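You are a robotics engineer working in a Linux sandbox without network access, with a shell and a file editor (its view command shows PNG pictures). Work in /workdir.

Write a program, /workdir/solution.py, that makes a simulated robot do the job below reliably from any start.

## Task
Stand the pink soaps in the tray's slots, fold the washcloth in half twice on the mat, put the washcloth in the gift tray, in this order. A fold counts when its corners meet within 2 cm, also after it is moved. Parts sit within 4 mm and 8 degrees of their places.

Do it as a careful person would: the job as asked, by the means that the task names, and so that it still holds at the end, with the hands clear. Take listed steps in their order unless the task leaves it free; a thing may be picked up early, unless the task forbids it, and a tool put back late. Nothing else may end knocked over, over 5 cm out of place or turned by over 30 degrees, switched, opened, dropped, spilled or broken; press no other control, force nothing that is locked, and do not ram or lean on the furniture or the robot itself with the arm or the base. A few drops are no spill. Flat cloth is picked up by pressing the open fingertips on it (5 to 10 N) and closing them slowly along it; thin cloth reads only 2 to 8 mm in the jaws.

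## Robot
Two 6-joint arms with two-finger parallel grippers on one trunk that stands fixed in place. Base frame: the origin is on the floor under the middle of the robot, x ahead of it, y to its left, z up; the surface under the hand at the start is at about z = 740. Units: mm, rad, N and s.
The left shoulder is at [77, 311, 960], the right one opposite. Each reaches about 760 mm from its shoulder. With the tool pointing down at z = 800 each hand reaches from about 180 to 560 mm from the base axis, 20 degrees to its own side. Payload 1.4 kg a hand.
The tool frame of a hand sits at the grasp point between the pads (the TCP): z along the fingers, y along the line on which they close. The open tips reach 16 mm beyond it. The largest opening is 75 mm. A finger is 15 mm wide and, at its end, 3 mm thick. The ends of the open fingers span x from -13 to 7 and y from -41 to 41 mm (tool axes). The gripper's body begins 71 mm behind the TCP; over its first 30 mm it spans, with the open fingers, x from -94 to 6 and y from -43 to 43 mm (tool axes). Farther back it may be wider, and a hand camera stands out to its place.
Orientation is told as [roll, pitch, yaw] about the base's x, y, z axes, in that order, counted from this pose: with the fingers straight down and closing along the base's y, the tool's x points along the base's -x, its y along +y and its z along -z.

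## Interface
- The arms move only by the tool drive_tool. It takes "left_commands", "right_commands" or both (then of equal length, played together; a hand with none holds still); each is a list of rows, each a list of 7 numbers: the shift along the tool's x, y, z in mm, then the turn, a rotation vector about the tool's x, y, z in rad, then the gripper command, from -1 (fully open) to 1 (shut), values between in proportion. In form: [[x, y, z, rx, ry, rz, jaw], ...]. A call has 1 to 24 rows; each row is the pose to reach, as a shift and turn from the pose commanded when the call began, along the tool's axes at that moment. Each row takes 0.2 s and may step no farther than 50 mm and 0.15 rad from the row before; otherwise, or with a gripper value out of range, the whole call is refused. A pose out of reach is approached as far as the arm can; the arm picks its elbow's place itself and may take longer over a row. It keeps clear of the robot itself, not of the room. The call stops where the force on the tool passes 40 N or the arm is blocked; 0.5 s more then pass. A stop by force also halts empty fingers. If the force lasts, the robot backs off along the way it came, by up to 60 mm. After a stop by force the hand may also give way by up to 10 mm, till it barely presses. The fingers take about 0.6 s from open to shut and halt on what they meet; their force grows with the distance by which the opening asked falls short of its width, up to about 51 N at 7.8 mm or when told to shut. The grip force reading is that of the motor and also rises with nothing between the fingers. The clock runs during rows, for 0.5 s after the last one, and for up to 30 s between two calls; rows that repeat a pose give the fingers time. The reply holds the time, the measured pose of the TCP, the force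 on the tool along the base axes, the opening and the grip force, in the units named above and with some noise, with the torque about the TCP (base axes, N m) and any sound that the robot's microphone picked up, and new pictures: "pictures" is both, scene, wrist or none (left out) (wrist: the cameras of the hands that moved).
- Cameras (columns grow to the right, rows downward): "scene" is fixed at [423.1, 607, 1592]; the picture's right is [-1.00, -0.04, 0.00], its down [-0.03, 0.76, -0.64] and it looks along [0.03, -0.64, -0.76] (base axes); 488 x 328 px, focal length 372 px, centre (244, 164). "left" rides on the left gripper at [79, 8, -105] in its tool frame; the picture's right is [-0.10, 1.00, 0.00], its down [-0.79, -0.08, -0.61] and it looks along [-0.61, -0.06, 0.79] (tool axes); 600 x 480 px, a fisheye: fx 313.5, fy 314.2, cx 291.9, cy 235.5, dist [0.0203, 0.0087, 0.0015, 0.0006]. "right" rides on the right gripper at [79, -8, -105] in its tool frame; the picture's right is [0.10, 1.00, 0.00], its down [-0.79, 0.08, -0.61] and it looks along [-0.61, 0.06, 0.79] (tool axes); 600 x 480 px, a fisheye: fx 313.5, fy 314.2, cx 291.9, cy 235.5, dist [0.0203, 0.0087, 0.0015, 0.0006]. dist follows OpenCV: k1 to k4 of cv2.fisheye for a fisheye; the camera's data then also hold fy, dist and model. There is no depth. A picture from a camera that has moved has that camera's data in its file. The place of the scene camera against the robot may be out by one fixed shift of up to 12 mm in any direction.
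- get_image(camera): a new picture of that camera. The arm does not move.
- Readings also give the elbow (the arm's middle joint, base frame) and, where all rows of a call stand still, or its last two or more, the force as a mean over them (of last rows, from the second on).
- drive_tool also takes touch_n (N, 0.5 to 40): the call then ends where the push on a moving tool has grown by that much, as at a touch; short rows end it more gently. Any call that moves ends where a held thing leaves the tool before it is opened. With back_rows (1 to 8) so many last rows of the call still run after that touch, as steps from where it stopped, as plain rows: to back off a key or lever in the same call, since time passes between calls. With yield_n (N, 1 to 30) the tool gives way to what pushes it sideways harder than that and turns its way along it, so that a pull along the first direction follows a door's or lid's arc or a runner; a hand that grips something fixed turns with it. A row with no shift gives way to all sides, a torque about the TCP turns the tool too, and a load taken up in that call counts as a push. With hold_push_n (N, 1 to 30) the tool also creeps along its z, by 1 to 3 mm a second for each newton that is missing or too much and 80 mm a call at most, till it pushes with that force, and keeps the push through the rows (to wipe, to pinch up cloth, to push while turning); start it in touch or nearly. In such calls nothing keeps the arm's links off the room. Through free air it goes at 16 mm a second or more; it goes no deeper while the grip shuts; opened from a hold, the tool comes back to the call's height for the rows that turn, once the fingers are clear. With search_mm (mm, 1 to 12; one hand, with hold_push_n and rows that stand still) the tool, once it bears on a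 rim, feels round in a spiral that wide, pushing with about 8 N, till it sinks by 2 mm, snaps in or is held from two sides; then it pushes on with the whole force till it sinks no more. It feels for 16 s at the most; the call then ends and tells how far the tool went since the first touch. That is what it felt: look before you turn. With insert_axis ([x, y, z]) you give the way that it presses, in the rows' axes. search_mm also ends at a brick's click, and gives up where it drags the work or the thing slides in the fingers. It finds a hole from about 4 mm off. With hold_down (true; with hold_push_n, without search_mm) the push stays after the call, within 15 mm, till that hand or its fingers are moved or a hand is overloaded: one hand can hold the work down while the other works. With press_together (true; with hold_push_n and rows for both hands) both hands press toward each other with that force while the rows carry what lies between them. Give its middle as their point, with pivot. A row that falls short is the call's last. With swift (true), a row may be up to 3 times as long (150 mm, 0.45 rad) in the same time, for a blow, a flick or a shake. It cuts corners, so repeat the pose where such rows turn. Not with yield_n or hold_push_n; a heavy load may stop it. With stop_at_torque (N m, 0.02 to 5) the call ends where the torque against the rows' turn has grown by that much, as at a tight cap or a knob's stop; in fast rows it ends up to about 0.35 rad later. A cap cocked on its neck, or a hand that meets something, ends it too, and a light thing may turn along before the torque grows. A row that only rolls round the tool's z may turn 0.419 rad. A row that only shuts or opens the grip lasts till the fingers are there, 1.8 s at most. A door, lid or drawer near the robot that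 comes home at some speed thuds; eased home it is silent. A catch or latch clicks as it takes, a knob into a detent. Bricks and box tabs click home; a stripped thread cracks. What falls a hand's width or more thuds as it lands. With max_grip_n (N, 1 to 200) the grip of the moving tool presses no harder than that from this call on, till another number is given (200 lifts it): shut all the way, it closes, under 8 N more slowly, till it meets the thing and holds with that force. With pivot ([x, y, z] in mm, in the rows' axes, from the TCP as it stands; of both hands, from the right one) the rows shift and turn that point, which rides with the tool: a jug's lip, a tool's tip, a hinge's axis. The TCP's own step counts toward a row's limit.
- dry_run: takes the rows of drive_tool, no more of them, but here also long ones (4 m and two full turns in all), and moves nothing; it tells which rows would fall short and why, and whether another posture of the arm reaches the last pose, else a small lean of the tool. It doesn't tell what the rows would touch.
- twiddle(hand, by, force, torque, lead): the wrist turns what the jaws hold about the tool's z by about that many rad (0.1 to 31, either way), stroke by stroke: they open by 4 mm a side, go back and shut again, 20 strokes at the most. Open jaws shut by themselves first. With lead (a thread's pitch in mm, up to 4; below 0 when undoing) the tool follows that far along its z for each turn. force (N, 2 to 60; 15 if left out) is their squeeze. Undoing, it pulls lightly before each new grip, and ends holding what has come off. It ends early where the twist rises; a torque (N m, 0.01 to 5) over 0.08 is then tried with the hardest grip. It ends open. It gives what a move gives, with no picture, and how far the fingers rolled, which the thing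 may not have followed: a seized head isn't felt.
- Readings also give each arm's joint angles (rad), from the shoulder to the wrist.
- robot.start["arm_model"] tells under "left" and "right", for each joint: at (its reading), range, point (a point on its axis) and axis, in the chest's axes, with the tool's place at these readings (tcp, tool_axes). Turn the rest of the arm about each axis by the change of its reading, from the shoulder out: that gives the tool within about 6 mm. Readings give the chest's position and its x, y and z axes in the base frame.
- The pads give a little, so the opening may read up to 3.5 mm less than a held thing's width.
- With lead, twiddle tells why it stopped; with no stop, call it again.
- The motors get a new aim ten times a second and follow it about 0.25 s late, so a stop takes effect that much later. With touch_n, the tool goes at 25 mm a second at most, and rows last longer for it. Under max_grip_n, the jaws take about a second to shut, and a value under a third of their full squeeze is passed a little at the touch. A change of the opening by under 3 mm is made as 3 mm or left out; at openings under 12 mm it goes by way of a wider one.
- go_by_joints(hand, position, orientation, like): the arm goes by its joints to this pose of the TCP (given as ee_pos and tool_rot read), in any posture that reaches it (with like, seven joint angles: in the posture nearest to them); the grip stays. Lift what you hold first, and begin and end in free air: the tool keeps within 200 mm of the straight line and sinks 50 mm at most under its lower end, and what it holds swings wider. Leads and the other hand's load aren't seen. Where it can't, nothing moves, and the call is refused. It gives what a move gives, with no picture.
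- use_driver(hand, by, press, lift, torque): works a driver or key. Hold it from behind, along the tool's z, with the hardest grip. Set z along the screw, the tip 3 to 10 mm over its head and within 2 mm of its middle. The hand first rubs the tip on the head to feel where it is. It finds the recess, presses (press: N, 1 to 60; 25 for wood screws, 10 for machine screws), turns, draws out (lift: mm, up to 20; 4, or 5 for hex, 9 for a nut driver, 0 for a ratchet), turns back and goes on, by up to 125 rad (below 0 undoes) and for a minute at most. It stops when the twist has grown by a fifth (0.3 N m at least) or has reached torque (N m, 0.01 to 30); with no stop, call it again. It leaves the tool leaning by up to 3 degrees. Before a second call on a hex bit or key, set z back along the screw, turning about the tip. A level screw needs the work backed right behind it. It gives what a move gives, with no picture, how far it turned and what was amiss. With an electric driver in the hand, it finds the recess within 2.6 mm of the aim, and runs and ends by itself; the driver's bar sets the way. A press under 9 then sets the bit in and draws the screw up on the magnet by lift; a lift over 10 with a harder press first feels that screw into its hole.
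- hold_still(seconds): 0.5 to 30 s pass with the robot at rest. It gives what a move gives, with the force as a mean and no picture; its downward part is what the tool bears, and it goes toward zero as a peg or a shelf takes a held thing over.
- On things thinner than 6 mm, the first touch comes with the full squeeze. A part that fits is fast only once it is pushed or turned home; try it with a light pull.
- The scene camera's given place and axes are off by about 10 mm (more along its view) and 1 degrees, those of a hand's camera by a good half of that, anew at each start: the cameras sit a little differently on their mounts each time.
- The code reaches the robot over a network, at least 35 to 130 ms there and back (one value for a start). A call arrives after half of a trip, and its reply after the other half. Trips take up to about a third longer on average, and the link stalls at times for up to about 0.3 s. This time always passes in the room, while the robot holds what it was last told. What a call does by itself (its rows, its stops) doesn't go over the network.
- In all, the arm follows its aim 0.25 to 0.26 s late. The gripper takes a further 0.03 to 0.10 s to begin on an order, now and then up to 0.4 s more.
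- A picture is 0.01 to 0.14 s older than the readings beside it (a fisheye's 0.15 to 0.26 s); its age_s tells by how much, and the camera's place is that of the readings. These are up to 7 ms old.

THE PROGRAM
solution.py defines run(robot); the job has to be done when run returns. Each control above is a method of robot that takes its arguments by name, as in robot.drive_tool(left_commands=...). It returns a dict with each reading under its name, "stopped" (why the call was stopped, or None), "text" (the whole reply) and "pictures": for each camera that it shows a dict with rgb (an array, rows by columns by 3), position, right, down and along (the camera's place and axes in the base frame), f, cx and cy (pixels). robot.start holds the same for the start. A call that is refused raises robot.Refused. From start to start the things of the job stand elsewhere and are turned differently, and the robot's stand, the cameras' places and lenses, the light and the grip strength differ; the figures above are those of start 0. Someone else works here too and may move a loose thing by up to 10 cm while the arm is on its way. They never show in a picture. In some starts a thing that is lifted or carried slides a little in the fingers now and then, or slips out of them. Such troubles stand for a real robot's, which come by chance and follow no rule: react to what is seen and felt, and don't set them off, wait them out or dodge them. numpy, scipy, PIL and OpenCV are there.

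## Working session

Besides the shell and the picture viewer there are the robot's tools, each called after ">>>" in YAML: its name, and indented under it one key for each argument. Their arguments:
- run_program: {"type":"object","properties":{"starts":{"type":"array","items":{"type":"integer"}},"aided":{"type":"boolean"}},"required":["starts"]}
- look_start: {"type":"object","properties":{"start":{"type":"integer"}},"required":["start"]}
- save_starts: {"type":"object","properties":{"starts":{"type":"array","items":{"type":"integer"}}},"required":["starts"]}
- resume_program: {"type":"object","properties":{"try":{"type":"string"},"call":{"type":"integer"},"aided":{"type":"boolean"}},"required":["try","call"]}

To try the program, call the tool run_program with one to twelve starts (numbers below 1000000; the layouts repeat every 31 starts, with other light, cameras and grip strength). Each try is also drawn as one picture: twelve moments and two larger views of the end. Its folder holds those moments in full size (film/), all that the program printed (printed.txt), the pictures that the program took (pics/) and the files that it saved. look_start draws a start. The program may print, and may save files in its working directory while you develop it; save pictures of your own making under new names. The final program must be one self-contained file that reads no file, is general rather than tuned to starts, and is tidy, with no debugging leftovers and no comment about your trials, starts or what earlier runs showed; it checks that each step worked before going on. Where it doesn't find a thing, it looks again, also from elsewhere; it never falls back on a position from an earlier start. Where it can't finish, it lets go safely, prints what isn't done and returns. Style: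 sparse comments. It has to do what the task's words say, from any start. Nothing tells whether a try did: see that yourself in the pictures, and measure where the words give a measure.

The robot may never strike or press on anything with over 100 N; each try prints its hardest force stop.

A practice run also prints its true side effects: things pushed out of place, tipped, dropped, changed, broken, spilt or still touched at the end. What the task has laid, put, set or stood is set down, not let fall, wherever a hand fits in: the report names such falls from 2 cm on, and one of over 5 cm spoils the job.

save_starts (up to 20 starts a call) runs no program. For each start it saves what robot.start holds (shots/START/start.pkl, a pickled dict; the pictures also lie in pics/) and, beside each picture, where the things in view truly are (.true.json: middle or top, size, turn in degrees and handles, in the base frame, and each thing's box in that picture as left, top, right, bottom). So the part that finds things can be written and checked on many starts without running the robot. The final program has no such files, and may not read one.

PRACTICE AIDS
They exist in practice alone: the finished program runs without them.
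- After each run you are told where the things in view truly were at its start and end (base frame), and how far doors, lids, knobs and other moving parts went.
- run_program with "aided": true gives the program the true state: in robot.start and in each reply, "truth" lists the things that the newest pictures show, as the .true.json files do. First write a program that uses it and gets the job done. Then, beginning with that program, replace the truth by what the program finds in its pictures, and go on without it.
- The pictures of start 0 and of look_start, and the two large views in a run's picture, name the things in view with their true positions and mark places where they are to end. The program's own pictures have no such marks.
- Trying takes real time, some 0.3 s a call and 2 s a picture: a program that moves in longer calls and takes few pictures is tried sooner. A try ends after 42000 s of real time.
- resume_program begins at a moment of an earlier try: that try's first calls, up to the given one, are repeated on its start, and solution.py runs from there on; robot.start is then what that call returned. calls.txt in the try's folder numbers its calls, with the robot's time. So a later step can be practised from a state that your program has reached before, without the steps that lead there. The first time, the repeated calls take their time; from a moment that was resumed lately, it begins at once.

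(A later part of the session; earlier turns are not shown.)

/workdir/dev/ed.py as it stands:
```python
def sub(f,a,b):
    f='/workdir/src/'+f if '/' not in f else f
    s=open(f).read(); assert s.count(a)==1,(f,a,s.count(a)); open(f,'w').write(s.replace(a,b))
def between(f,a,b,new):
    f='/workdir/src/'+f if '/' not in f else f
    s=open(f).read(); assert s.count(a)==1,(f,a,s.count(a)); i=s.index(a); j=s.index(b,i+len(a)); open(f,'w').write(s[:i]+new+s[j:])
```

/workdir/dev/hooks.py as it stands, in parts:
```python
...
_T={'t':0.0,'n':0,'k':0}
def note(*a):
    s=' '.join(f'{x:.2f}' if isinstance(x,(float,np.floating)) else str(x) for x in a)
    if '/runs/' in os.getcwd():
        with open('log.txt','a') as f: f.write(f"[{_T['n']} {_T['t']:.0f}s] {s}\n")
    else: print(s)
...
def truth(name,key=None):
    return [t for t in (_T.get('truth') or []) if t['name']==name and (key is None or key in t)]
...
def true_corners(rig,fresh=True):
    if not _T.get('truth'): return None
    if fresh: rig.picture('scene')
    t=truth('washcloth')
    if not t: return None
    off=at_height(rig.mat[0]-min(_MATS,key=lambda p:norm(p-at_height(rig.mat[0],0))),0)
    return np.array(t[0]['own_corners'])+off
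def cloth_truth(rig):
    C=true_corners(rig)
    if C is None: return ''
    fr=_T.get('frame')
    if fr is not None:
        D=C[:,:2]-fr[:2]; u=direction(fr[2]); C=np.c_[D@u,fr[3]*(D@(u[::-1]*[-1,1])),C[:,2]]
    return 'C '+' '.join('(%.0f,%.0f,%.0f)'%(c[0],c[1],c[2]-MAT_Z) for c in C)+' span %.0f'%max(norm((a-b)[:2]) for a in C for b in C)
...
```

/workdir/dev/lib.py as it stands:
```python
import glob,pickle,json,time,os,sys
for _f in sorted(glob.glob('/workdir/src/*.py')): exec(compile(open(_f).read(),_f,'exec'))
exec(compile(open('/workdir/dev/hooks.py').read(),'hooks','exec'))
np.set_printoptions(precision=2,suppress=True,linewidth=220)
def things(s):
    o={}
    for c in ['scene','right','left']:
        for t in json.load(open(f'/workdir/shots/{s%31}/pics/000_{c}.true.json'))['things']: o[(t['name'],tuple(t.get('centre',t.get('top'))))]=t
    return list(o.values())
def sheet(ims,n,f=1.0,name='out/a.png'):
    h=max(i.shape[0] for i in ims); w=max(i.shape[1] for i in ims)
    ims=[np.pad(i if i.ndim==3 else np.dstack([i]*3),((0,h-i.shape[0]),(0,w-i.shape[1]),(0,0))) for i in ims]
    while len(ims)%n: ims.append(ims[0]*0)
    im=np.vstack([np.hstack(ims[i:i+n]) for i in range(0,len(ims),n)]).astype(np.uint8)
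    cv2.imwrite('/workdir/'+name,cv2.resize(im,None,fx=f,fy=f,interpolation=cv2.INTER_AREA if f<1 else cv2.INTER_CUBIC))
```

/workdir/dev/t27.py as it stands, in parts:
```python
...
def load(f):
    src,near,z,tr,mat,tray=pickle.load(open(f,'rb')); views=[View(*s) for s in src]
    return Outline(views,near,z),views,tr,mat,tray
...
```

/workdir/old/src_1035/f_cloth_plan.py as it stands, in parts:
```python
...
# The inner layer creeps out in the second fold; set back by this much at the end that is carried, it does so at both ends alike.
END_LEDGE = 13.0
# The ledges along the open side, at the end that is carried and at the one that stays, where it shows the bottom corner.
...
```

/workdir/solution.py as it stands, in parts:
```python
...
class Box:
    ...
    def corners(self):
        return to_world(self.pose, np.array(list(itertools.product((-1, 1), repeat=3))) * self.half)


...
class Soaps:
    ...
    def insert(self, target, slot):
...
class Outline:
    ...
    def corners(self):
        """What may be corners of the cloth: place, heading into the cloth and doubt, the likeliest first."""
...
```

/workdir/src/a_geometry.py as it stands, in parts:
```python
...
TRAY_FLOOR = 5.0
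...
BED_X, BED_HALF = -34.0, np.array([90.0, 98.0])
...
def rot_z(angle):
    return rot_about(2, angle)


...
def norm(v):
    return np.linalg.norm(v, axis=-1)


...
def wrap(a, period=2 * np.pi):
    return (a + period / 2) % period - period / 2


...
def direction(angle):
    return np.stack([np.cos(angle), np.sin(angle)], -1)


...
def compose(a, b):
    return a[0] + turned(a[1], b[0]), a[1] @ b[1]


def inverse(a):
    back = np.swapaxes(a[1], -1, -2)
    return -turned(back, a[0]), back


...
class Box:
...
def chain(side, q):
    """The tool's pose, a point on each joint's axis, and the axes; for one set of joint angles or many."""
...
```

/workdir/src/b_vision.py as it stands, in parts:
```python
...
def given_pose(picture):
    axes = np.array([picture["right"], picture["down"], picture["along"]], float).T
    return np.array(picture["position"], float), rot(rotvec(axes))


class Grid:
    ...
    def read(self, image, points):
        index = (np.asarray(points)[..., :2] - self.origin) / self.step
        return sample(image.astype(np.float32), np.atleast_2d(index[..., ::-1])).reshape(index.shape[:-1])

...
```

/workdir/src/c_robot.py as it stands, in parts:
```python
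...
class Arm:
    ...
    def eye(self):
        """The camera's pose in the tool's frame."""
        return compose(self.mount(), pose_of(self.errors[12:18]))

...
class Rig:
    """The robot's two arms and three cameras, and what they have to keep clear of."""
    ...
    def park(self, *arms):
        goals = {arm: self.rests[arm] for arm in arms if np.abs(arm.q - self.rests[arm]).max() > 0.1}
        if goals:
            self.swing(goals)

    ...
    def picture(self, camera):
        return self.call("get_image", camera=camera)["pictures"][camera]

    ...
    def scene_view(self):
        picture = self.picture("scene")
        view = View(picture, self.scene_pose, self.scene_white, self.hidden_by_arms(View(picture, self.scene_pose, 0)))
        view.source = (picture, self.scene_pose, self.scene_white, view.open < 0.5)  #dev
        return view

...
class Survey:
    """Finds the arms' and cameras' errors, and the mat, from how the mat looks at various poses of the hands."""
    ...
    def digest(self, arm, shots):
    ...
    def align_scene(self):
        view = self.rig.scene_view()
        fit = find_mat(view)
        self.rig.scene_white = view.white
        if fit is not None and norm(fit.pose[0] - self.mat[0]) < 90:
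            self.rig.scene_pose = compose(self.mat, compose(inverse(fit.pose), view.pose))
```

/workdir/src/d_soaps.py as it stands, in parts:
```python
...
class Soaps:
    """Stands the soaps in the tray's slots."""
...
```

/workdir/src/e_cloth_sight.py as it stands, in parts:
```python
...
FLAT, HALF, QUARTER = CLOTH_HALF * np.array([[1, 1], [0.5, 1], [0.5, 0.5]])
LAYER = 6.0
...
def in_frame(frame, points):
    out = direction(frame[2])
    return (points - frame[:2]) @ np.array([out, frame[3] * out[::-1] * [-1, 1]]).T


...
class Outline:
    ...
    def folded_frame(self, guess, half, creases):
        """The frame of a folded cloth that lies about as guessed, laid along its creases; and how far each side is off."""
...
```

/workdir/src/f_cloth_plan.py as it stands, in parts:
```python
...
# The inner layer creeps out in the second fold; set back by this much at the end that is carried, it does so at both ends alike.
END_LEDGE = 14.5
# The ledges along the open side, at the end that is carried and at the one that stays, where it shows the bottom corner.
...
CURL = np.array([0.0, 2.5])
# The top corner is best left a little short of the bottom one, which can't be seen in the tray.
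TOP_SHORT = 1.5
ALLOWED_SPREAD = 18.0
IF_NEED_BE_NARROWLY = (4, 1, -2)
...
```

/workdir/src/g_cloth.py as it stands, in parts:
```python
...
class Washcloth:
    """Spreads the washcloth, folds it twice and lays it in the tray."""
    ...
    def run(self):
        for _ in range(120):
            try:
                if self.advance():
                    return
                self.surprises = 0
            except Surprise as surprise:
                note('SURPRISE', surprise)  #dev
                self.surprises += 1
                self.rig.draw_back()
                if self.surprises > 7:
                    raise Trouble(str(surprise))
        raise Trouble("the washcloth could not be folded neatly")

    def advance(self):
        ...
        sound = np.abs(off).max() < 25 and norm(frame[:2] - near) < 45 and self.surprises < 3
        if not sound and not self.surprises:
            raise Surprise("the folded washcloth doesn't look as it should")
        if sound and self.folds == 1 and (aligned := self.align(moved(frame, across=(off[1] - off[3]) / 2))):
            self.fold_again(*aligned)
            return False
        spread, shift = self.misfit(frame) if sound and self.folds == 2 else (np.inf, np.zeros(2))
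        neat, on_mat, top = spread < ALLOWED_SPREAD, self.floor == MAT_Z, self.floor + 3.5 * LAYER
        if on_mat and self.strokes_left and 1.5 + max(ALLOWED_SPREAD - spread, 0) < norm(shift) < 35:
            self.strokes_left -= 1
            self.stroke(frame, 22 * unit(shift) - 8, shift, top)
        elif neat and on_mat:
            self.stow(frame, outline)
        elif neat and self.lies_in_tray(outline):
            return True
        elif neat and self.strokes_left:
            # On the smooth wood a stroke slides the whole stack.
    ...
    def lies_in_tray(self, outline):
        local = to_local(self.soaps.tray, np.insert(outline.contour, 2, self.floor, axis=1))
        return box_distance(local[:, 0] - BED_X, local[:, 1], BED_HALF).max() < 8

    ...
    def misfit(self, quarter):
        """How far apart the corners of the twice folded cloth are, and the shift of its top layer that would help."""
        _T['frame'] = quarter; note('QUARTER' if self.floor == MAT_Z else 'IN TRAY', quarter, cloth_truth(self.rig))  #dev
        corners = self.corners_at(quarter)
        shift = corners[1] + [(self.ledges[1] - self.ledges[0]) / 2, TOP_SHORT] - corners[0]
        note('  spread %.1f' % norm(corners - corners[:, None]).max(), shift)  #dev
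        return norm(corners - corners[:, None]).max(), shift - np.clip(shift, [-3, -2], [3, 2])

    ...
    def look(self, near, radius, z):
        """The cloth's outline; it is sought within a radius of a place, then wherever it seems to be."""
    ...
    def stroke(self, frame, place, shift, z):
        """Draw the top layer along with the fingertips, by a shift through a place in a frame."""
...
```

```bash
cd /workdir && grep -n "^BED_\|^TRAY_\|^SLOT_" src/*.py; cat >> dev/hooks.py <<'EOF'
def from_run(robot,run,call):
    import glob,re
    S=re.search(r'start(\d+)',os.getcwd()).group(1); d='/workdir/runs/%s_start%s/'%(run,S)
    rig=Rig(robot); rig.picture('scene'); sv=Survey(rig); log=open(d+'log.txt').read().replace('\n ',' ')
    m=re.findall(r"misfits .*? mat \[(.*?)\] (\S+)",log)[-1]; rig.mat=sv.mat=sv.first_mat=(np.array(m[0].split(),float),rot_z(np.radians(float(m[1]))))
    for arm in rig.arms:
        shots=sum([pickle.load(open(f,'rb')) for f in sorted(glob.glob(d+'k*tour_%s.pkl'%arm.name))],[])
        arm.mounts=[compose(inverse(chain(arm.side,q)[0]),given_pose(p)) for p,q,_ in shots]; sv.digest(arm,shots)
    rig.mat=sv.mat; rig.park(*rig.arms); sv.align_scene()
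    L=[l for l in log.split('\n') if l.startswith('[') and int(l[1:].split()[0])<=call]
    def last(pat): return np.array([x for l in L for x in re.findall(pat,l)][-1].split(),float)
    soaps=Soaps(rig); t=last(r'\] tray \[(.*?)\]'); soaps.tray=(t[:3],rot_z(np.radians(t[3]))); soaps.filled=[0,1,2,3]
    soaps.cloth=soaps.bystanders=Box((np.zeros(3),np.eye(3)),[1,1,1]); soaps.scene=rig.scene_view()
    w=Washcloth(rig,soaps); return rig,w,last
EOF
cat > exp/e49.py <<'EOF'
def run(robot):
    import re
    S=int(re.search(r'start(\d+)',os.getcwd()).group(1))
    rig,w,last=from_run(robot,'097',{189:440,208:480,200:675,197:500,192:491}[S])
    w.frame=last(r'IN TRAY \[(.*?)\]'); w.folds=2; w.floor=w.soaps.tray[0][2]+TRAY_FLOOR; w.ledges=np.array([-1,2.5]); w.overhang=10
    beds,_=w.beds(w.frame[3]); bed=beds[::3][np.abs(wrap(beds[::3,2]-w.frame[2])).argmin()]
    wall=np.abs(np.r_[direction(bed[2]+np.pi/2),0]@w.soaps.tray[1][:,:2])@BED_HALF
    def tell(tag):
        _T['frame']=bed; t=truth('gift tray','centre'); s=cloth_truth(rig); note('X',tag,s,'wall %.0f'%wall,truth('gift tray','centre')[0]['centre'])
    def measure():
        o=w.look(w.frame[:2],105,w.floor+9); f,off=o.folded_frame(w.frame,QUARTER,range(2)); w.frame=f
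        try: note('X   measured %.1f'%w.misfit(f)[0],w.lies_in_tray(o),off.round())
        except Surprise as s: note('X',s)
    tell('start'); top=w.floor+3.5*LAYER
    for k in range(3):
        C=in_frame(bed,true_corners(rig)[:,:2]); gap=wall+C[:,1].max(); mid=in_frame(bed,w.frame[:2])
        w.stroke(bed,mid+[0,-10-gap/2],np.array([0,-max(gap-6,1)]),top); tell('pushed %.0f'%gap); measure()
    w.stroke(bed,mid,-0.6*in_frame(bed,w.frame[:2]),top); tell('back'); measure()
EOF
python3 dev/build.py exp/e49.py
```

```text
src/a_geometry.py:19:TRAY_HALF = np.array([130.0, 104.0])
src/a_geometry.py:20:TRAY_HEIGHT = 30.0
src/a_geometry.py:21:TRAY_FLOOR = 5.0
src/a_geometry.py:22:TRAY_WALL = 6.0
src/a_geometry.py:23:SLOT_X = 94.0
src/a_geometry.py:24:SLOT_YS = (-75.0, -25.0, 25.0, 75.0)
src/a_geometry.py:25:SLOT_HALF = np.array([28.0, 13.0])
src/a_geometry.py:26:BED_X, BED_HALF = -34.0, np.array([90.0, 98.0])
src/d_soaps.py:108:SLOT_DEPTH = TRAY_HEIGHT - TRAY_FLOOR
src/d_soaps.py:111:SLOT_SEARCH = [(0, 0), (0, 0), (2.5, 0), (-2.5, 0), (0, 2), (0, -2), (5, 0), (-5, 0), (2.5, 2), (-2.5, -2), (2.5, -2), (-2.5, 2)]
```

>>> resume_program:
  try: "097_start189"
  call: 434
  aided: true

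```text
start 189: the program ran to its end; ended at 942 s after 107 calls; force stops 0; side effects: none; picture: runs/098_start189/film.png
truly, at the start (base frame, mm): gift tray middle [546.0, -293.0, 756.0], turned 122.0 degrees; guest soap middle [399.0, 190.0, 767.0], turned -114.0 degrees; guest soap middle [522.0, 168.0, 767.0], turned 6.0 degrees; guest soap middle [677.0, 191.0, 767.0], turned -10.0 degrees; guest soap middle [602.0, 160.0, 767.0], turned 48.0 degrees; washcloth middle [441.0, -27.0, 760.0], its own corners [[454.0, -25.0, 745.0], [529.0, -109.0, 745.0], [321.0, -20.0, 745.0], [446.0, 112.0, 746.0]], 40% lying open; mat top [488.0, -40.0, 742.0], turned -90.0 degrees; gift tray top [564.0, -321.0, 746.0], turned 122.0 degrees; brown mailer right front ear middle [369.0, 433.0, 741.0], turned to -0.0 degrees (shut 90.0, open 0.0); brown mailer front wall middle [368.0, 540.0, 741.0], turned to 0.0 degrees (shut 90.0, open 0.0); brown mailer right outer wall middle [447.0, 424.0, 741.0], turned to -0.0 degrees (shut 90.0, open 0.0); brown mailer right wall top middle [447.0, 393.0, 741.0], turned to -0.0 degrees (shut 90.0, open 0.0); brown mailer middle [447.0, 540.0, 741.0], turned -90.0 degrees; brown mailer right inner wall middle [447.0, 363.0, 741.0], turned to -0.0 degrees (shut 90.0, open 0.0); brown mailer left front ear middle [369.0, 647.0, 741.0], turned to -0.0 degrees (shut 90.0, open 0.0); banded soap bar middle [448.0, 270.0, 755.0], turned -4.0 degrees
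truly, at the end (base frame, mm): gift tray middle [546.0, -293.0, 756.0], turned 122.0 degrees; guest soap middle [560.0, -174.0, 774.0], turned 122.0 degrees; guest soap middle [517.0, -201.0, 774.0], turned 122.0 degrees; guest soap middle [433.0, -254.0, 774.0], turned 122.0 degrees; guest soap middle [475.0, -226.0, 774.0], turned -58.0 degrees; washcloth middle [555.0, -317.0, 758.0], its own corners [[462.0, -295.0, 749.0], [471.0, -308.0, 767.0], [470.0, -297.0, 765.0], [463.0, -290.0, 755.0]], 27% lying open; mat top [488.0, -40.0, 742.0], turned -90.0 degrees; gift tray top [564.0, -321.0, 746.0], turned 122.0 degrees; brown mailer right front ear middle [369.0, 433.0, 741.0], turned to -0.0 degrees (shut 90.0, open 0.0); brown mailer front wall middle [368.0, 540.0, 741.0], turned to 0.0 degrees (shut 90.0, open 0.0); brown mailer right wall top middle [447.0, 393.0, 741.0], turned to -0.0 degrees (shut 90.0, open 0.0); brown mailer right inner wall middle [447.0, 363.0, 741.0], turned to -0.0 degrees (shut 90.0, open 0.0); brown mailer right outer wall middle [447.0, 424.0, 741.0], turned to -0.0 degrees (shut 90.0, open 0.0); banded soap bar middle [448.0, 270.0, 755.0], turned -4.0 degrees; brown mailer middle [447.0, 540.0, 741.0], turned -90.0 degrees; brown mailer right back ear middle [525.0, 433.0, 741.0], turned to 0.0 degrees (shut 90.0, open 0.0)
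truly, parts that move: brown mailer right front ear turns from 90 (shut) to 0 (open) degrees: -0 at the start, -0 to -0 on the way, -0 at the end; brown mailer front wall turns from 90 (shut) to 0 (open) degrees: 0 at the start, 0 to 0 on the way, 0 at the end; brown mailer right outer wall turns from 90 (shut) to 0 (open) degrees: -0 at the start, -0 to -0 on the way, -0 at the end; brown mailer right wall top turns from 90 (shut) to 0 (open) degrees: -0 at the start, -0 to -0 on the way, -0 at the end; brown mailer right inner wall turns from 90 (shut) to 0 (open) degrees: -0 at the start, -0 to -0 on the way, -0 at the end; brown mailer left front ear turns from 90 (shut) to 0 (open) degrees: -0 at the start, -0 to -0 on the way, -0 at the end; brown mailer right back ear turns from 90 (shut) to 0 (open) degrees: 0 at the start, 0 to 0 on the way, 0 at the end; brown mailer right lid wing turns from 90 (shut) to 0 (open) degrees: 0 at the start, 0 to 0 on the way, 0 at the end
```

```bash
cd /workdir; grep "\] X\|stroked\|seen" runs/098_start189/log.txt | sed 's/ C (.*//;t;' >/dev/null; grep "\] X\|seen" runs/098_start189/log.txt | cut -c1-170;  grep stroked runs/098_start189/log.txt | sed 's/ C (.*//'
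```

```text
[8 812s] X start C (-75,-63,7) (-70,-49,25) (-68,-58,21) (-71,-69,15) span 21 wall 90 [546.0, -293.0, 756.0]
[22 834s] X pushed 41 C (-77,-88,7) (-74,-80,37) (-69,-87,37) (-73,-88,15) span 9 wall 90 [546.0, -293.0, 756.0]
[33 847s]   seen [-71.  -48.4] [-69.1 -53.6] [-66.6 -63.6] [-70.4 -63.4] [-70.1 -63.6] true (-72,-65,7) (-69,-65,15) (-70,-56,37) (-65,-64,37)
[33 847s] X   measured 15.9 True [-0. -0.  5. -5.]
[47 865s] X pushed 10 C (-77,-88,7) (-75,-81,41) (-70,-90,42) (-73,-88,14) span 10 wall 90 [546.0, -293.0, 756.0]
[58 877s]   seen [-74.6 -44.4] [-69.1 -48.4] [-66.6 -58.4] [-75.1 -58.9] [-75.4 -58.4] true (-76,-59,7) (-72,-59,14) (-74,-52,41) (-69,-60,42)
[58 877s] X   measured 16.1 True [ -0.   0.   7. -13.]
[73 899s] X pushed 9 C (-77,-88,7) (-76,-82,42) (-70,-90,43) (-73,-88,14) span 10 wall 90 [546.0, -293.0, 756.0]
[84 912s]   seen [-72.4 -38.6] [-69.1 -45.1] [-66.6 -55.1] [-74.6 -45.4] [-72.1 -55.1] true (-70,-56,7) (-67,-56,14) (-70,-49,42) (-63,-57,43)
[84 912s] X   measured 17.5 True [ -0.  -0.   2. -13.]
[95 926s] X back C (-73,-78,7) (-72,-62,25) (-67,-72,23) (-69,-81,13) span 20 wall 90 [546.0, -293.0, 756.0]
[107 942s]   seen [-66.9 -52.7] [-67.1 -64.6] [-64.6 -74.6] [-64.6 -74.6] [-64.6 -74.6] true (-67,-72,7) (-63,-76,13) (-61,-66,23) (-66,-56,25)
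[107 942s] X   measured 22.0 True [0. 0. 1. 8.]
[20 832s] stroked [ -5. -27.] [  0. -44.] short [ 0.92 -1.65] z 20.08 [ 5.1 -1.8  2.2]
[45 863s] stroked [ -4. -39.] [  0. -13.] short [ 0.17 -1.07] z 20.29 [ 5.8 -1.7  0.5]
[71 897s] stroked [ -1. -45.] [  0. -11.] short [-0.84 -1.43] z 20.56 [ 5.1 -2.3  1.1]
[92 922s] stroked [ -1. -30.] [ 6. 28.] short [1.79 0.08] z 19.23 [-5.8  0.1  2.5]
```

```bash
cd /workdir; python3 dev/t105.py 082 084 085 089 094 096 097 | tail -6; cat > dev/mc.py <<'EOF'
import numpy as np,itertools
d=np.load('/workdir/ck/gaps.npz'); F,S=d['F'],d['S']; r=np.random.default_rng(0); N=200000
F=F.copy(); F[-8:,[0,1]]-=1.5; F[-8:,2]+=1.3; F[-8:,3]-=1.3
def smooth(X):
    i=r.integers(len(X),size=N); m=X.mean(0)
    return m+0.85*(X[i]-m)+0.55*r.multivariate_normal(0*m,np.cov(X.T),N)
F0,S0=smooth(F),smooth(S); n=lambda m,s: r.normal(m,s,N)
def span(P): return np.linalg.norm(P[:,:,None]-P[:,None],axis=-1).max((1,2))
def sim(L=13,mode=0,t0=1.6,trig=18,matmax=18,traymax=18,gbmax=99,hid=0):
    F=F0; dl=0.85*(L-13); a,b,t=F[:,2]-dl,F[:,3]+dl,F[:,4]; ledge=F[:,1]+(L-13)+n(0,1.3)
    P=np.zeros((N,4,2)); P[:,1:,0]=F[:,5:8]; P[:,1,1]=b; P[:,2,1]=t+a; P[:,3,1]=t
    act=np.ones(N,bool); sp=np.zeros(N); gb=np.zeros(N); ns=0
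    for k in range(4):
        T=P[:,3]+np.c_[n(0.5,1.3),n(-0.7,1.3)]; B=P[:,0]+np.c_[n(-0.5,1.5),n(-1.4,1.5)]
        E=P[np.arange(N),P[:,:,1].argmax(1)]+np.c_[n(0.5,1.5),n(0.9,1.2)]; Sd=P[np.arange(N),P[:,:,0].argmax(1)]+np.c_[n(0.5,1),n(0,2)]
        M=np.stack([T,B,np.c_[B[:,0]-2.5,E[:,1]],Sd,E],1); s=span(M); sp=np.where(act,s,sp); gb=np.where(act,E[:,1]-B[:,1],gb)
        tt=t0 if mode==0 else t0+np.minimum(0.85*ledge,E[:,1]-B[:,1]-2.3)-8.6
        sh=B+np.c_[np.full(N,-1.75),tt+0*s]-T; sh-=np.clip(sh,[-3,-2],[3,2]); m=np.linalg.norm(sh,axis=1)
        M2=M.copy(); M2[:,0,1]-=2.5; s2=np.maximum(s,span(M2))
        act=act&(m>1.5+np.maximum(trig-s2,0))&(k<3); ns+=act.mean()
        mv=np.where(act[:,None],sh*(1+n(2.2,2.4)/np.maximum(m,1))[:,None]*[0.6,1]+np.c_[n(0,1.5),n(0,0.5)],0)
        P+=mv[:,None]*np.array([0,0.3,0.87,1])[:,None]
    ok=(sp<matmax)&(gb<gbmax); onmat=span(P)
    Q=P+S0.reshape(N,2,4).transpose(0,2,1); tr=span(Q)
    T=Q[:,3]+np.c_[n(1,1.8),n(-3,1.3)]; E=Q[np.arange(N),Q[:,:,1].argmax(1)]+np.c_[n(1,2.5),n(-1.5,1.3)]; Sd=Q[np.arange(N),Q[:,:,0].argmax(1)]+np.c_[n(1,2),n(-1,3)]
    mid=Q[:,:,0].mean(1); sec=np.c_[np.minimum(E[:,0],mid-1.5+n(0,2)),E[:,1]]; B=sec+np.c_[2.5+0*gb,-gb-hid]
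    s=span(np.stack([T,B,sec,Sd,E],1)); done=ok&(s<traymax)
    return 'stow %.2f done %.2f false %.3f (mat %.3f) strokes %.2f'%(ok.mean(),done.mean(),(tr[done]>20).mean(),(onmat[done]>20).mean(),ns)
if __name__=='__main__':
    print('old',sim(13,0,4.5,14)); print('new',sim(14.5,0,-1.5,19))
    for L,mode,t0 in itertools.product((11,12,13,14),(0,1),(0,2,4)): print(L,mode,t0,sim(L,mode,t0,17))
EOF
python3 dev/mc.py
```

```text
ledge carried, stay | a b T-B | x: L2 L3 T1
[13.  11.   8.3  9.1 -1.7 -3.8 -0.  -1.7]
[2.5 2.2 4.8 2.5 5.5 2.9 3.2 3.6]
stow x B L2 L3 T1, y B L2 L3 T1
[ 1.7  0.4 -0.4  1.4  3.5  0.   0.  -1.8]
[4.4 1.3 1.3 3.4 5.5 1.5 1.5 4. ]
old stow 0.62 done 0.35 false 0.013 (mat 0.000) strokes 1.32
new stow 0.77 done 0.34 false 0.010 (mat 0.000) strokes 0.78
11 0 0 stow 0.76 done 0.37 false 0.009 (mat 0.000) strokes 0.95
11 0 2 stow 0.71 done 0.36 false 0.011 (mat 0.000) strokes 1.01
11 0 4 stow 0.62 done 0.34 false 0.011 (mat 0.000) strokes 1.09
11 1 0 stow 0.77 done 0.35 false 0.009 (mat 0.000) strokes 0.88
11 1 2 stow 0.74 done 0.36 false 0.010 (mat 0.000) strokes 0.92
11 1 4 stow 0.68 done 0.35 false 0.010 (mat 0.000) strokes 0.99
12 0 0 stow 0.79 done 0.38 false 0.010 (mat 0.000) strokes 0.95
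12 0 2 stow 0.74 done 0.38 false 0.012 (mat 0.000) strokes 1.01
12 0 4 stow 0.65 done 0.36 false 0.012 (mat 0.000) strokes 1.09
12 1 0 stow 0.78 done 0.36 false 0.009 (mat 0.000) strokes 0.88
12 1 2 stow 0.74 done 0.37 false 0.010 (mat 0.000) strokes 0.94
12 1 4 stow 0.68 done 0.36 false 0.011 (mat 0.000) strokes 1.01
13 0 0 stow 0.79 done 0.38 false 0.011 (mat 0.000) strokes 0.95
13 0 2 stow 0.75 done 0.38 false 0.012 (mat 0.000) strokes 1.02
13 0 4 stow 0.67 done 0.37 false 0.013 (mat 0.000) strokes 1.10
13 1 0 stow 0.78 done 0.37 false 0.010 (mat 0.000) strokes 0.90
13 1 2 stow 0.73 done 0.37 false 0.010 (mat 0.000) strokes 0.97
13 1 4 stow 0.66 done 0.36 false 0.013 (mat 0.000) strokes 1.06
14 0 0 stow 0.78 done 0.37 false 0.011 (mat 0.000) strokes 0.97
14 0 2 stow 0.75 done 0.38 false 0.012 (mat 0.000) strokes 1.04
14 0 4 stow 0.67 done 0.36 false 0.014 (mat 0.000) strokes 1.12
14 1 0 stow 0.76 done 0.36 false 0.011 (mat 0.000) strokes 0.94
14 1 2 stow 0.71 done 0.36 false 0.012 (mat 0.000) strokes 1.02
14 1 4 stow 0.63 done 0.35 false 0.013 (mat 0.000) strokes 1.11
```

```bash
cd /workdir && ls runs/097_start200/pics | head -5; ls runs/097_start200/pics | grep -c scene; cat > dev/t106.py <<'EOF'
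exec(open('/workdir/dev/lib.py').read())
import glob
last=None
for f in sorted(glob.glob('/workdir/runs/%s/pics/*scene.png'%sys.argv[1]),key=lambda f:int(f.split('/')[-1].split('_')[0])):
    im=cv2.imread(f).astype(float); g=(im[...,1]>1.12*im[...,2])&(im[...,1]>1.08*im[...,0])&(im[...,1]>50)
    lab,n=ndimage.label(ndimage.binary_closing(ndimage.binary_opening(g),iterations=6))
    if n:
        k=np.bincount(lab.ravel())[1:].argmax()+1; c=np.array(ndimage.center_of_mass(lab==k)); 
        if last is None or norm(c-last)>0.7: print(f.split('/')[-1],c.round(1),(lab==k).sum()); last=c
EOF
python3 dev/t106.py 097_start200 | head -30
```

```text
000_left.json
000_left.png
000_right.json
000_right.png
000_scene.json
330
000_scene.png [266.5 325.4] 679
233_scene.png [266.9 324.9] 618
288_scene.png [265.1 339.7] 137
291_scene.png [263.6 342.5] 73
300_scene.png [267.3 324.7] 628
372_scene.png [274.2 329.4] 199
379_scene.png [267.4 324.5] 650
418_scene.png [266.9 325. ] 635
422_scene.png [277.7 311.4] 175
430_scene.png [267.2 324.7] 634
466_scene.png [265.6 325.5] 590
469_scene.png [262.4 327.8] 458
477_scene.png [267.1 324.9] 624
572_scene.png [270.7 334.5] 162
581_scene.png [267.3 324.5] 643
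590_scene.png [269.3 333.4] 257
598_scene.png [267.3 324.6] 628
635_scene.png [276.  314.3] 316
643_scene.png [267.2 324.7] 631
677_scene.png [262.9 343.8] 55
679_scene.png [267.  324.9] 633
743_scene.png [277.9 316. ] 412
747_scene.png [269.9 321.6] 647
814_scene.png [267.9 336.5] 94
817_scene.png [265.1 339.3] 54
826_scene.png [269.9 321.6] 645
870_scene.png [268.4 325.5] 513
877_scene.png [270.1 321.4] 636
886_scene.png [276.5 325.3] 281
894_scene.png [270.1 321.6] 644
```

```bash
cd /workdir && grep -v "settle\|tray?" runs/097_start200/log.txt | awk -F'[][ ]' '$2>=675 && $2<=750' | cut -c1-200 | grep -v "flat?"; cat dev/t99.py
```

```text
[675 1201s]   seen [-71.9 -50.6] [-70.3 -62.4] [-65.5 -73.1] [-68.9 -72.6] [-68.4 -73.1] true (-67,-71,8) (-64,-73,13) (-67,-73,18) (-72,-55,25)
[675 1201s]   spread 23.4 [  5.73 -10.33]
[675 1201s]   plan [328.38  90.28   1.57   1.     1.  ] cost 2.77 0.71 4 [('right', [[24.0, 20.0], [60.0, 40.0]])]
[675 1201s] UNFOLD
[680 1212s] pressed [-3.  -2.2 14.7  8.2]
[682 1215s] shut (10.8, array([-0.61, -7.52])) C (-67,-28,27) (-56,-52,22) (-60,-53,18) (-65,-58,8) span 30
[686 1226s] led (9.4, array([ 5.03, -0.02, 10.03])) C (-76,-573,38) (-60,-592,19) (-62,-592,13) (-7,-409,3) span 192
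[698 1246s] look [333.72 173.83] 21485 True [1.44 2.63 3.31 4.24] C (197,-3,13) (202,25,5) (196,29,1) (3,-14,3) span 203
[698 1246s]   plan [448.4  110.21  -0.     1.     1.  ] cost 2.04 0.92 4 [('left', [[59.0, 10.0], [-15.0, 30.0]]), ('right', [[46.0, 20.0], [45.0, 30.0]])]
[698 1246s] SPREAD [array([319.7 , 263.75]), array([357.61, 105.96])]
[704 1258s] pressed [-0.3 -1.7  3.9  6.5] [-0.6 -4.8  1.   8.8]
[706 1266s] shut (7.6, array([ 7.5 , -4.09])) (3.5, array([-4.13, -2.27])) C (195,-19,14) (181,-2,6) (175,-3,2) (-1,-18,2) span 196
[710 1276s] led (6.9, array([ -1.04, -23.79,  12.49])) (3.5, array([-2.9 , 19.78,  8.77])) C (109,-261,45) (119,-251,29) (114,-244,25) (-100,-216,10) span 222
[722 1296s] look [549.8  104.92] 22376 True [0.59 1.97 2.16 2.88 4.25] C (150,105,18) (120,120,20) (79,121,6) (82,-133,3) span 256
[722 1296s] PART
[722 1296s]   plan <<run_path>.Task object at 0x7f194ff69350> cost 1.39 0.27 4 [('left', [[-50.0, 30.0], [-50.0, 30.0]])]
[726 1304s] pressed [ 3.5 -1.2 15.6  3.1]
[730 1309s] stroked [0. 0.] [59.  0.] short [1.43 1.83] z 13.12 [ 5.9 -0.6  0.1] C (133,105,20) (90,116,1) (59,119,1) (68,-133,3) span 252
[740 1328s] look [530.93 109.57] 22651 True [1.59 1.6  3.09 3.52] C (125,105,1) (88,119,1) (56,121,1) (66,-131,3) span 252
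[740 1328s]   plan [448.4  110.21  -0.     1.    -1.  ] cost 1.34 1.09 4 [('left', [[25.0, 10.0], [-15.0, 30.0]]), ('right', [[25.0, 30.0], [15.0, 30.0]])]
[740 1328s] SPREAD [array([514.36, 196.71]), array([540.39,  18.83])]
[746 1340s] pressed [ 0.1 -1.3  8.6  9.9] [-2.3 -0.5  2.1  8.3]
[748 1347s] shut (3.0, array([-1.56, -0.06])) (5.3, array([-0.38, -3.93])) C (132,108,1) (85,115,6) (60,117,6) (74,-125,3) span 242
# pictures of given calls; args: RUN_startN c,c,c [cols]
exec(open('/workdir/dev/lib.py').read())
import glob,os,json
def pictures_of(run):
    d='/workdir/runs/'+run
    C=[l.split() for l in open(d+'/calls.txt') if l[0].isdigit()]
    P=sorted([(int(os.path.basename(f).split('_')[0]),f) for f in glob.glob(d+'/pics/*.json') if not os.path.basename(f).startswith('000')])
    G=[int(c[0]) for c in C if c[3]=='get_image']; return {g:p[1] for g,p in zip(G,P)}
if __name__=='__main__' and len(sys.argv)>2:
    pic=pictures_of(sys.argv[1]); ims=[]
    for c in map(int,sys.argv[2].split(',')):
        if c not in pic: print('no picture at',c); continue
        f=pic[c]; im=cv2.imread(f[:-4]+'png'); im=np.clip(im*(200/np.percentile(im,92)),0,255).astype(np.uint8)
        im=cv2.resize(im,(600,480)) if 'scene' in f else im; cv2.putText(im,'%d %s'%(c,os.path.basename(f)[:-5]),(4,16),0,0.6,(0,0,255),2); ims.append(im)
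    sheet(ims,int(sys.argv[3]) if len(sys.argv)>3 else 3)
```

```bash
cd /workdir && python3 - <<'EOF'
exec(open('dev/ed.py').read())
sub('src/f_cloth_plan.py','''# The top corner is best left a little short of the bottom one, which can't be seen in the tray.
TOP_SHORT = 1.5
''','')
sub('src/f_cloth_plan.py','END_LEDGE = 14.5','END_LEDGE = 13.0')
sub('src/g_cloth.py','/ 2, TOP_SHORT] - corners[0]','/ 2, -1] - corners[0]')
sub('src/g_cloth.py','1.5 + max(ALLOWED_SPREAD - spread, 0) < norm(shift) < 35','max(ALLOWED_SPREAD - spread, 1.5) < norm(shift) < 35')
sub('src/g_cloth.py','for _ in range(120):','for _ in range(200):')
EOF
python3 - <<'EOF'
import sys; sys.path.insert(0,'/workdir/dev')
from mc import *
for mm,tm in itertools.product((17,18,19,20),(17,18,19,20)): print(mm,tm,sim(13,0,1,16.5,mm,tm))
EOF
python3 dev/build.py final; wc solution.py; grep -n "#" solution.py | cut -c1-170
```

```text
17 17 stow 0.68 done 0.30 false 0.006 (mat 0.000) strokes 1.03
17 18 stow 0.69 done 0.35 false 0.010 (mat 0.000) strokes 1.03
17 19 stow 0.69 done 0.41 false 0.015 (mat 0.000) strokes 1.03
17 20 stow 0.69 done 0.46 false 0.025 (mat 0.000) strokes 1.03
18 17 stow 0.78 done 0.31 false 0.006 (mat 0.000) strokes 1.02
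18 18 stow 0.78 done 0.38 false 0.011 (mat 0.000) strokes 1.03
18 19 stow 0.78 done 0.44 false 0.017 (mat 0.000) strokes 1.03
18 20 stow 0.78 done 0.51 false 0.028 (mat 0.000) strokes 1.03
19 17 stow 0.85 done 0.32 false 0.007 (mat 0.000) strokes 1.02
19 18 stow 0.85 done 0.40 false 0.012 (mat 0.000) strokes 1.03
19 19 stow 0.85 done 0.47 false 0.019 (mat 0.000) strokes 1.03
19 20 stow 0.85 done 0.54 false 0.030 (mat 0.000) strokes 1.03
20 17 stow 0.90 done 0.32 false 0.007 (mat 0.000) strokes 1.03
20 18 stow 0.90 done 0.41 false 0.011 (mat 0.000) strokes 1.03
20 19 stow 0.90 done 0.49 false 0.019 (mat 0.000) strokes 1.02
20 20 stow 0.90 done 0.56 false 0.033 (mat 0.001) strokes 1.03
  2621  16714 135686 solution.py
17:# The bench in the mat's frame: its front edge, and the walls behind it and on its right.
44:# ---------------------------------------------------------------- geometry
160:# ---------------------------------------------------------------- arm kinematics
213:# ---------------------------------------------------------------- pictures
362:# ---------------------------------------------------------------- fitting outlines
515:# ---------------------------------------------------------------- finding things
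754:# ---------------------------------------------------------------- the arms
760:# An arm's errors: shift and turn of its base, joint offsets, shift and turn of its camera, play of its first joint.
762:# In this middling posture the errors cancel at the grasp point.
764:# A finger's section at its tip and at its root: z, its ends in x, its thickness.
1177:# ---------------------------------------------------------------- calibration
1311:# ---------------------------------------------------------------- planning the soaps' ways
1316:# The turns that leave a soap as it is.
1416:# ---------------------------------------------------------------- the soaps
1419:# A soap stands either on its slot's floor or, wedged, well over this height above it.
1588:        # A soap that has fallen on the tray may bar the slots, so it goes first.
1771:# ---------------------------------------------------------------- seeing the cloth
1772:# A frame of the cloth is [x, y, heading, hand]; hand is 1, or -1 where its y axis is mirrored.
1773:# A stop of the fingers is [x, y, z, the heading along which they close].
1959:# ---------------------------------------------------------------- planning the hands' ways with the cloth
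1962:# Cloth is set down this far short of its place, so that being dragged there draws it smooth.
1966:# The second fold lands a little short, as its top layer can be drawn out but hardly pushed back.
1968:# The inner layer creeps out in the second fold; set back by this much at the end that is carried, it does so at both ends alike.
1970:# The ledges along the open side, at the end that is carried and at the one that stays, where it shows the bottom corner.
1972:# A stroked layer springs back by about this much along x and y: if drawn outward, and if pushed inward.
1974:# The topmost corner curls up, so it lies farther in than it looks.
2203:# ---------------------------------------------------------------- the cloth
2259:            # On the smooth wood a stroke slides the whole stack.
2335:            # The lower layers may be hidden, but they can't reach farther from the creases than they are wide.
2604:# ---------------------------------------------------------------- the job
```

```bash
cd /workdir && cp solution.py old/final_3.py && cp -r src old/src_final_3 && python3 -c "
import runpy; m=runpy.run_path('solution.py'); print(m['run'])" && grep -n "note(\|keep(\|_T\[\|snap\|truth\|open(" solution.py
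```

```text
<function run at 0x7fca912e02c0>
```

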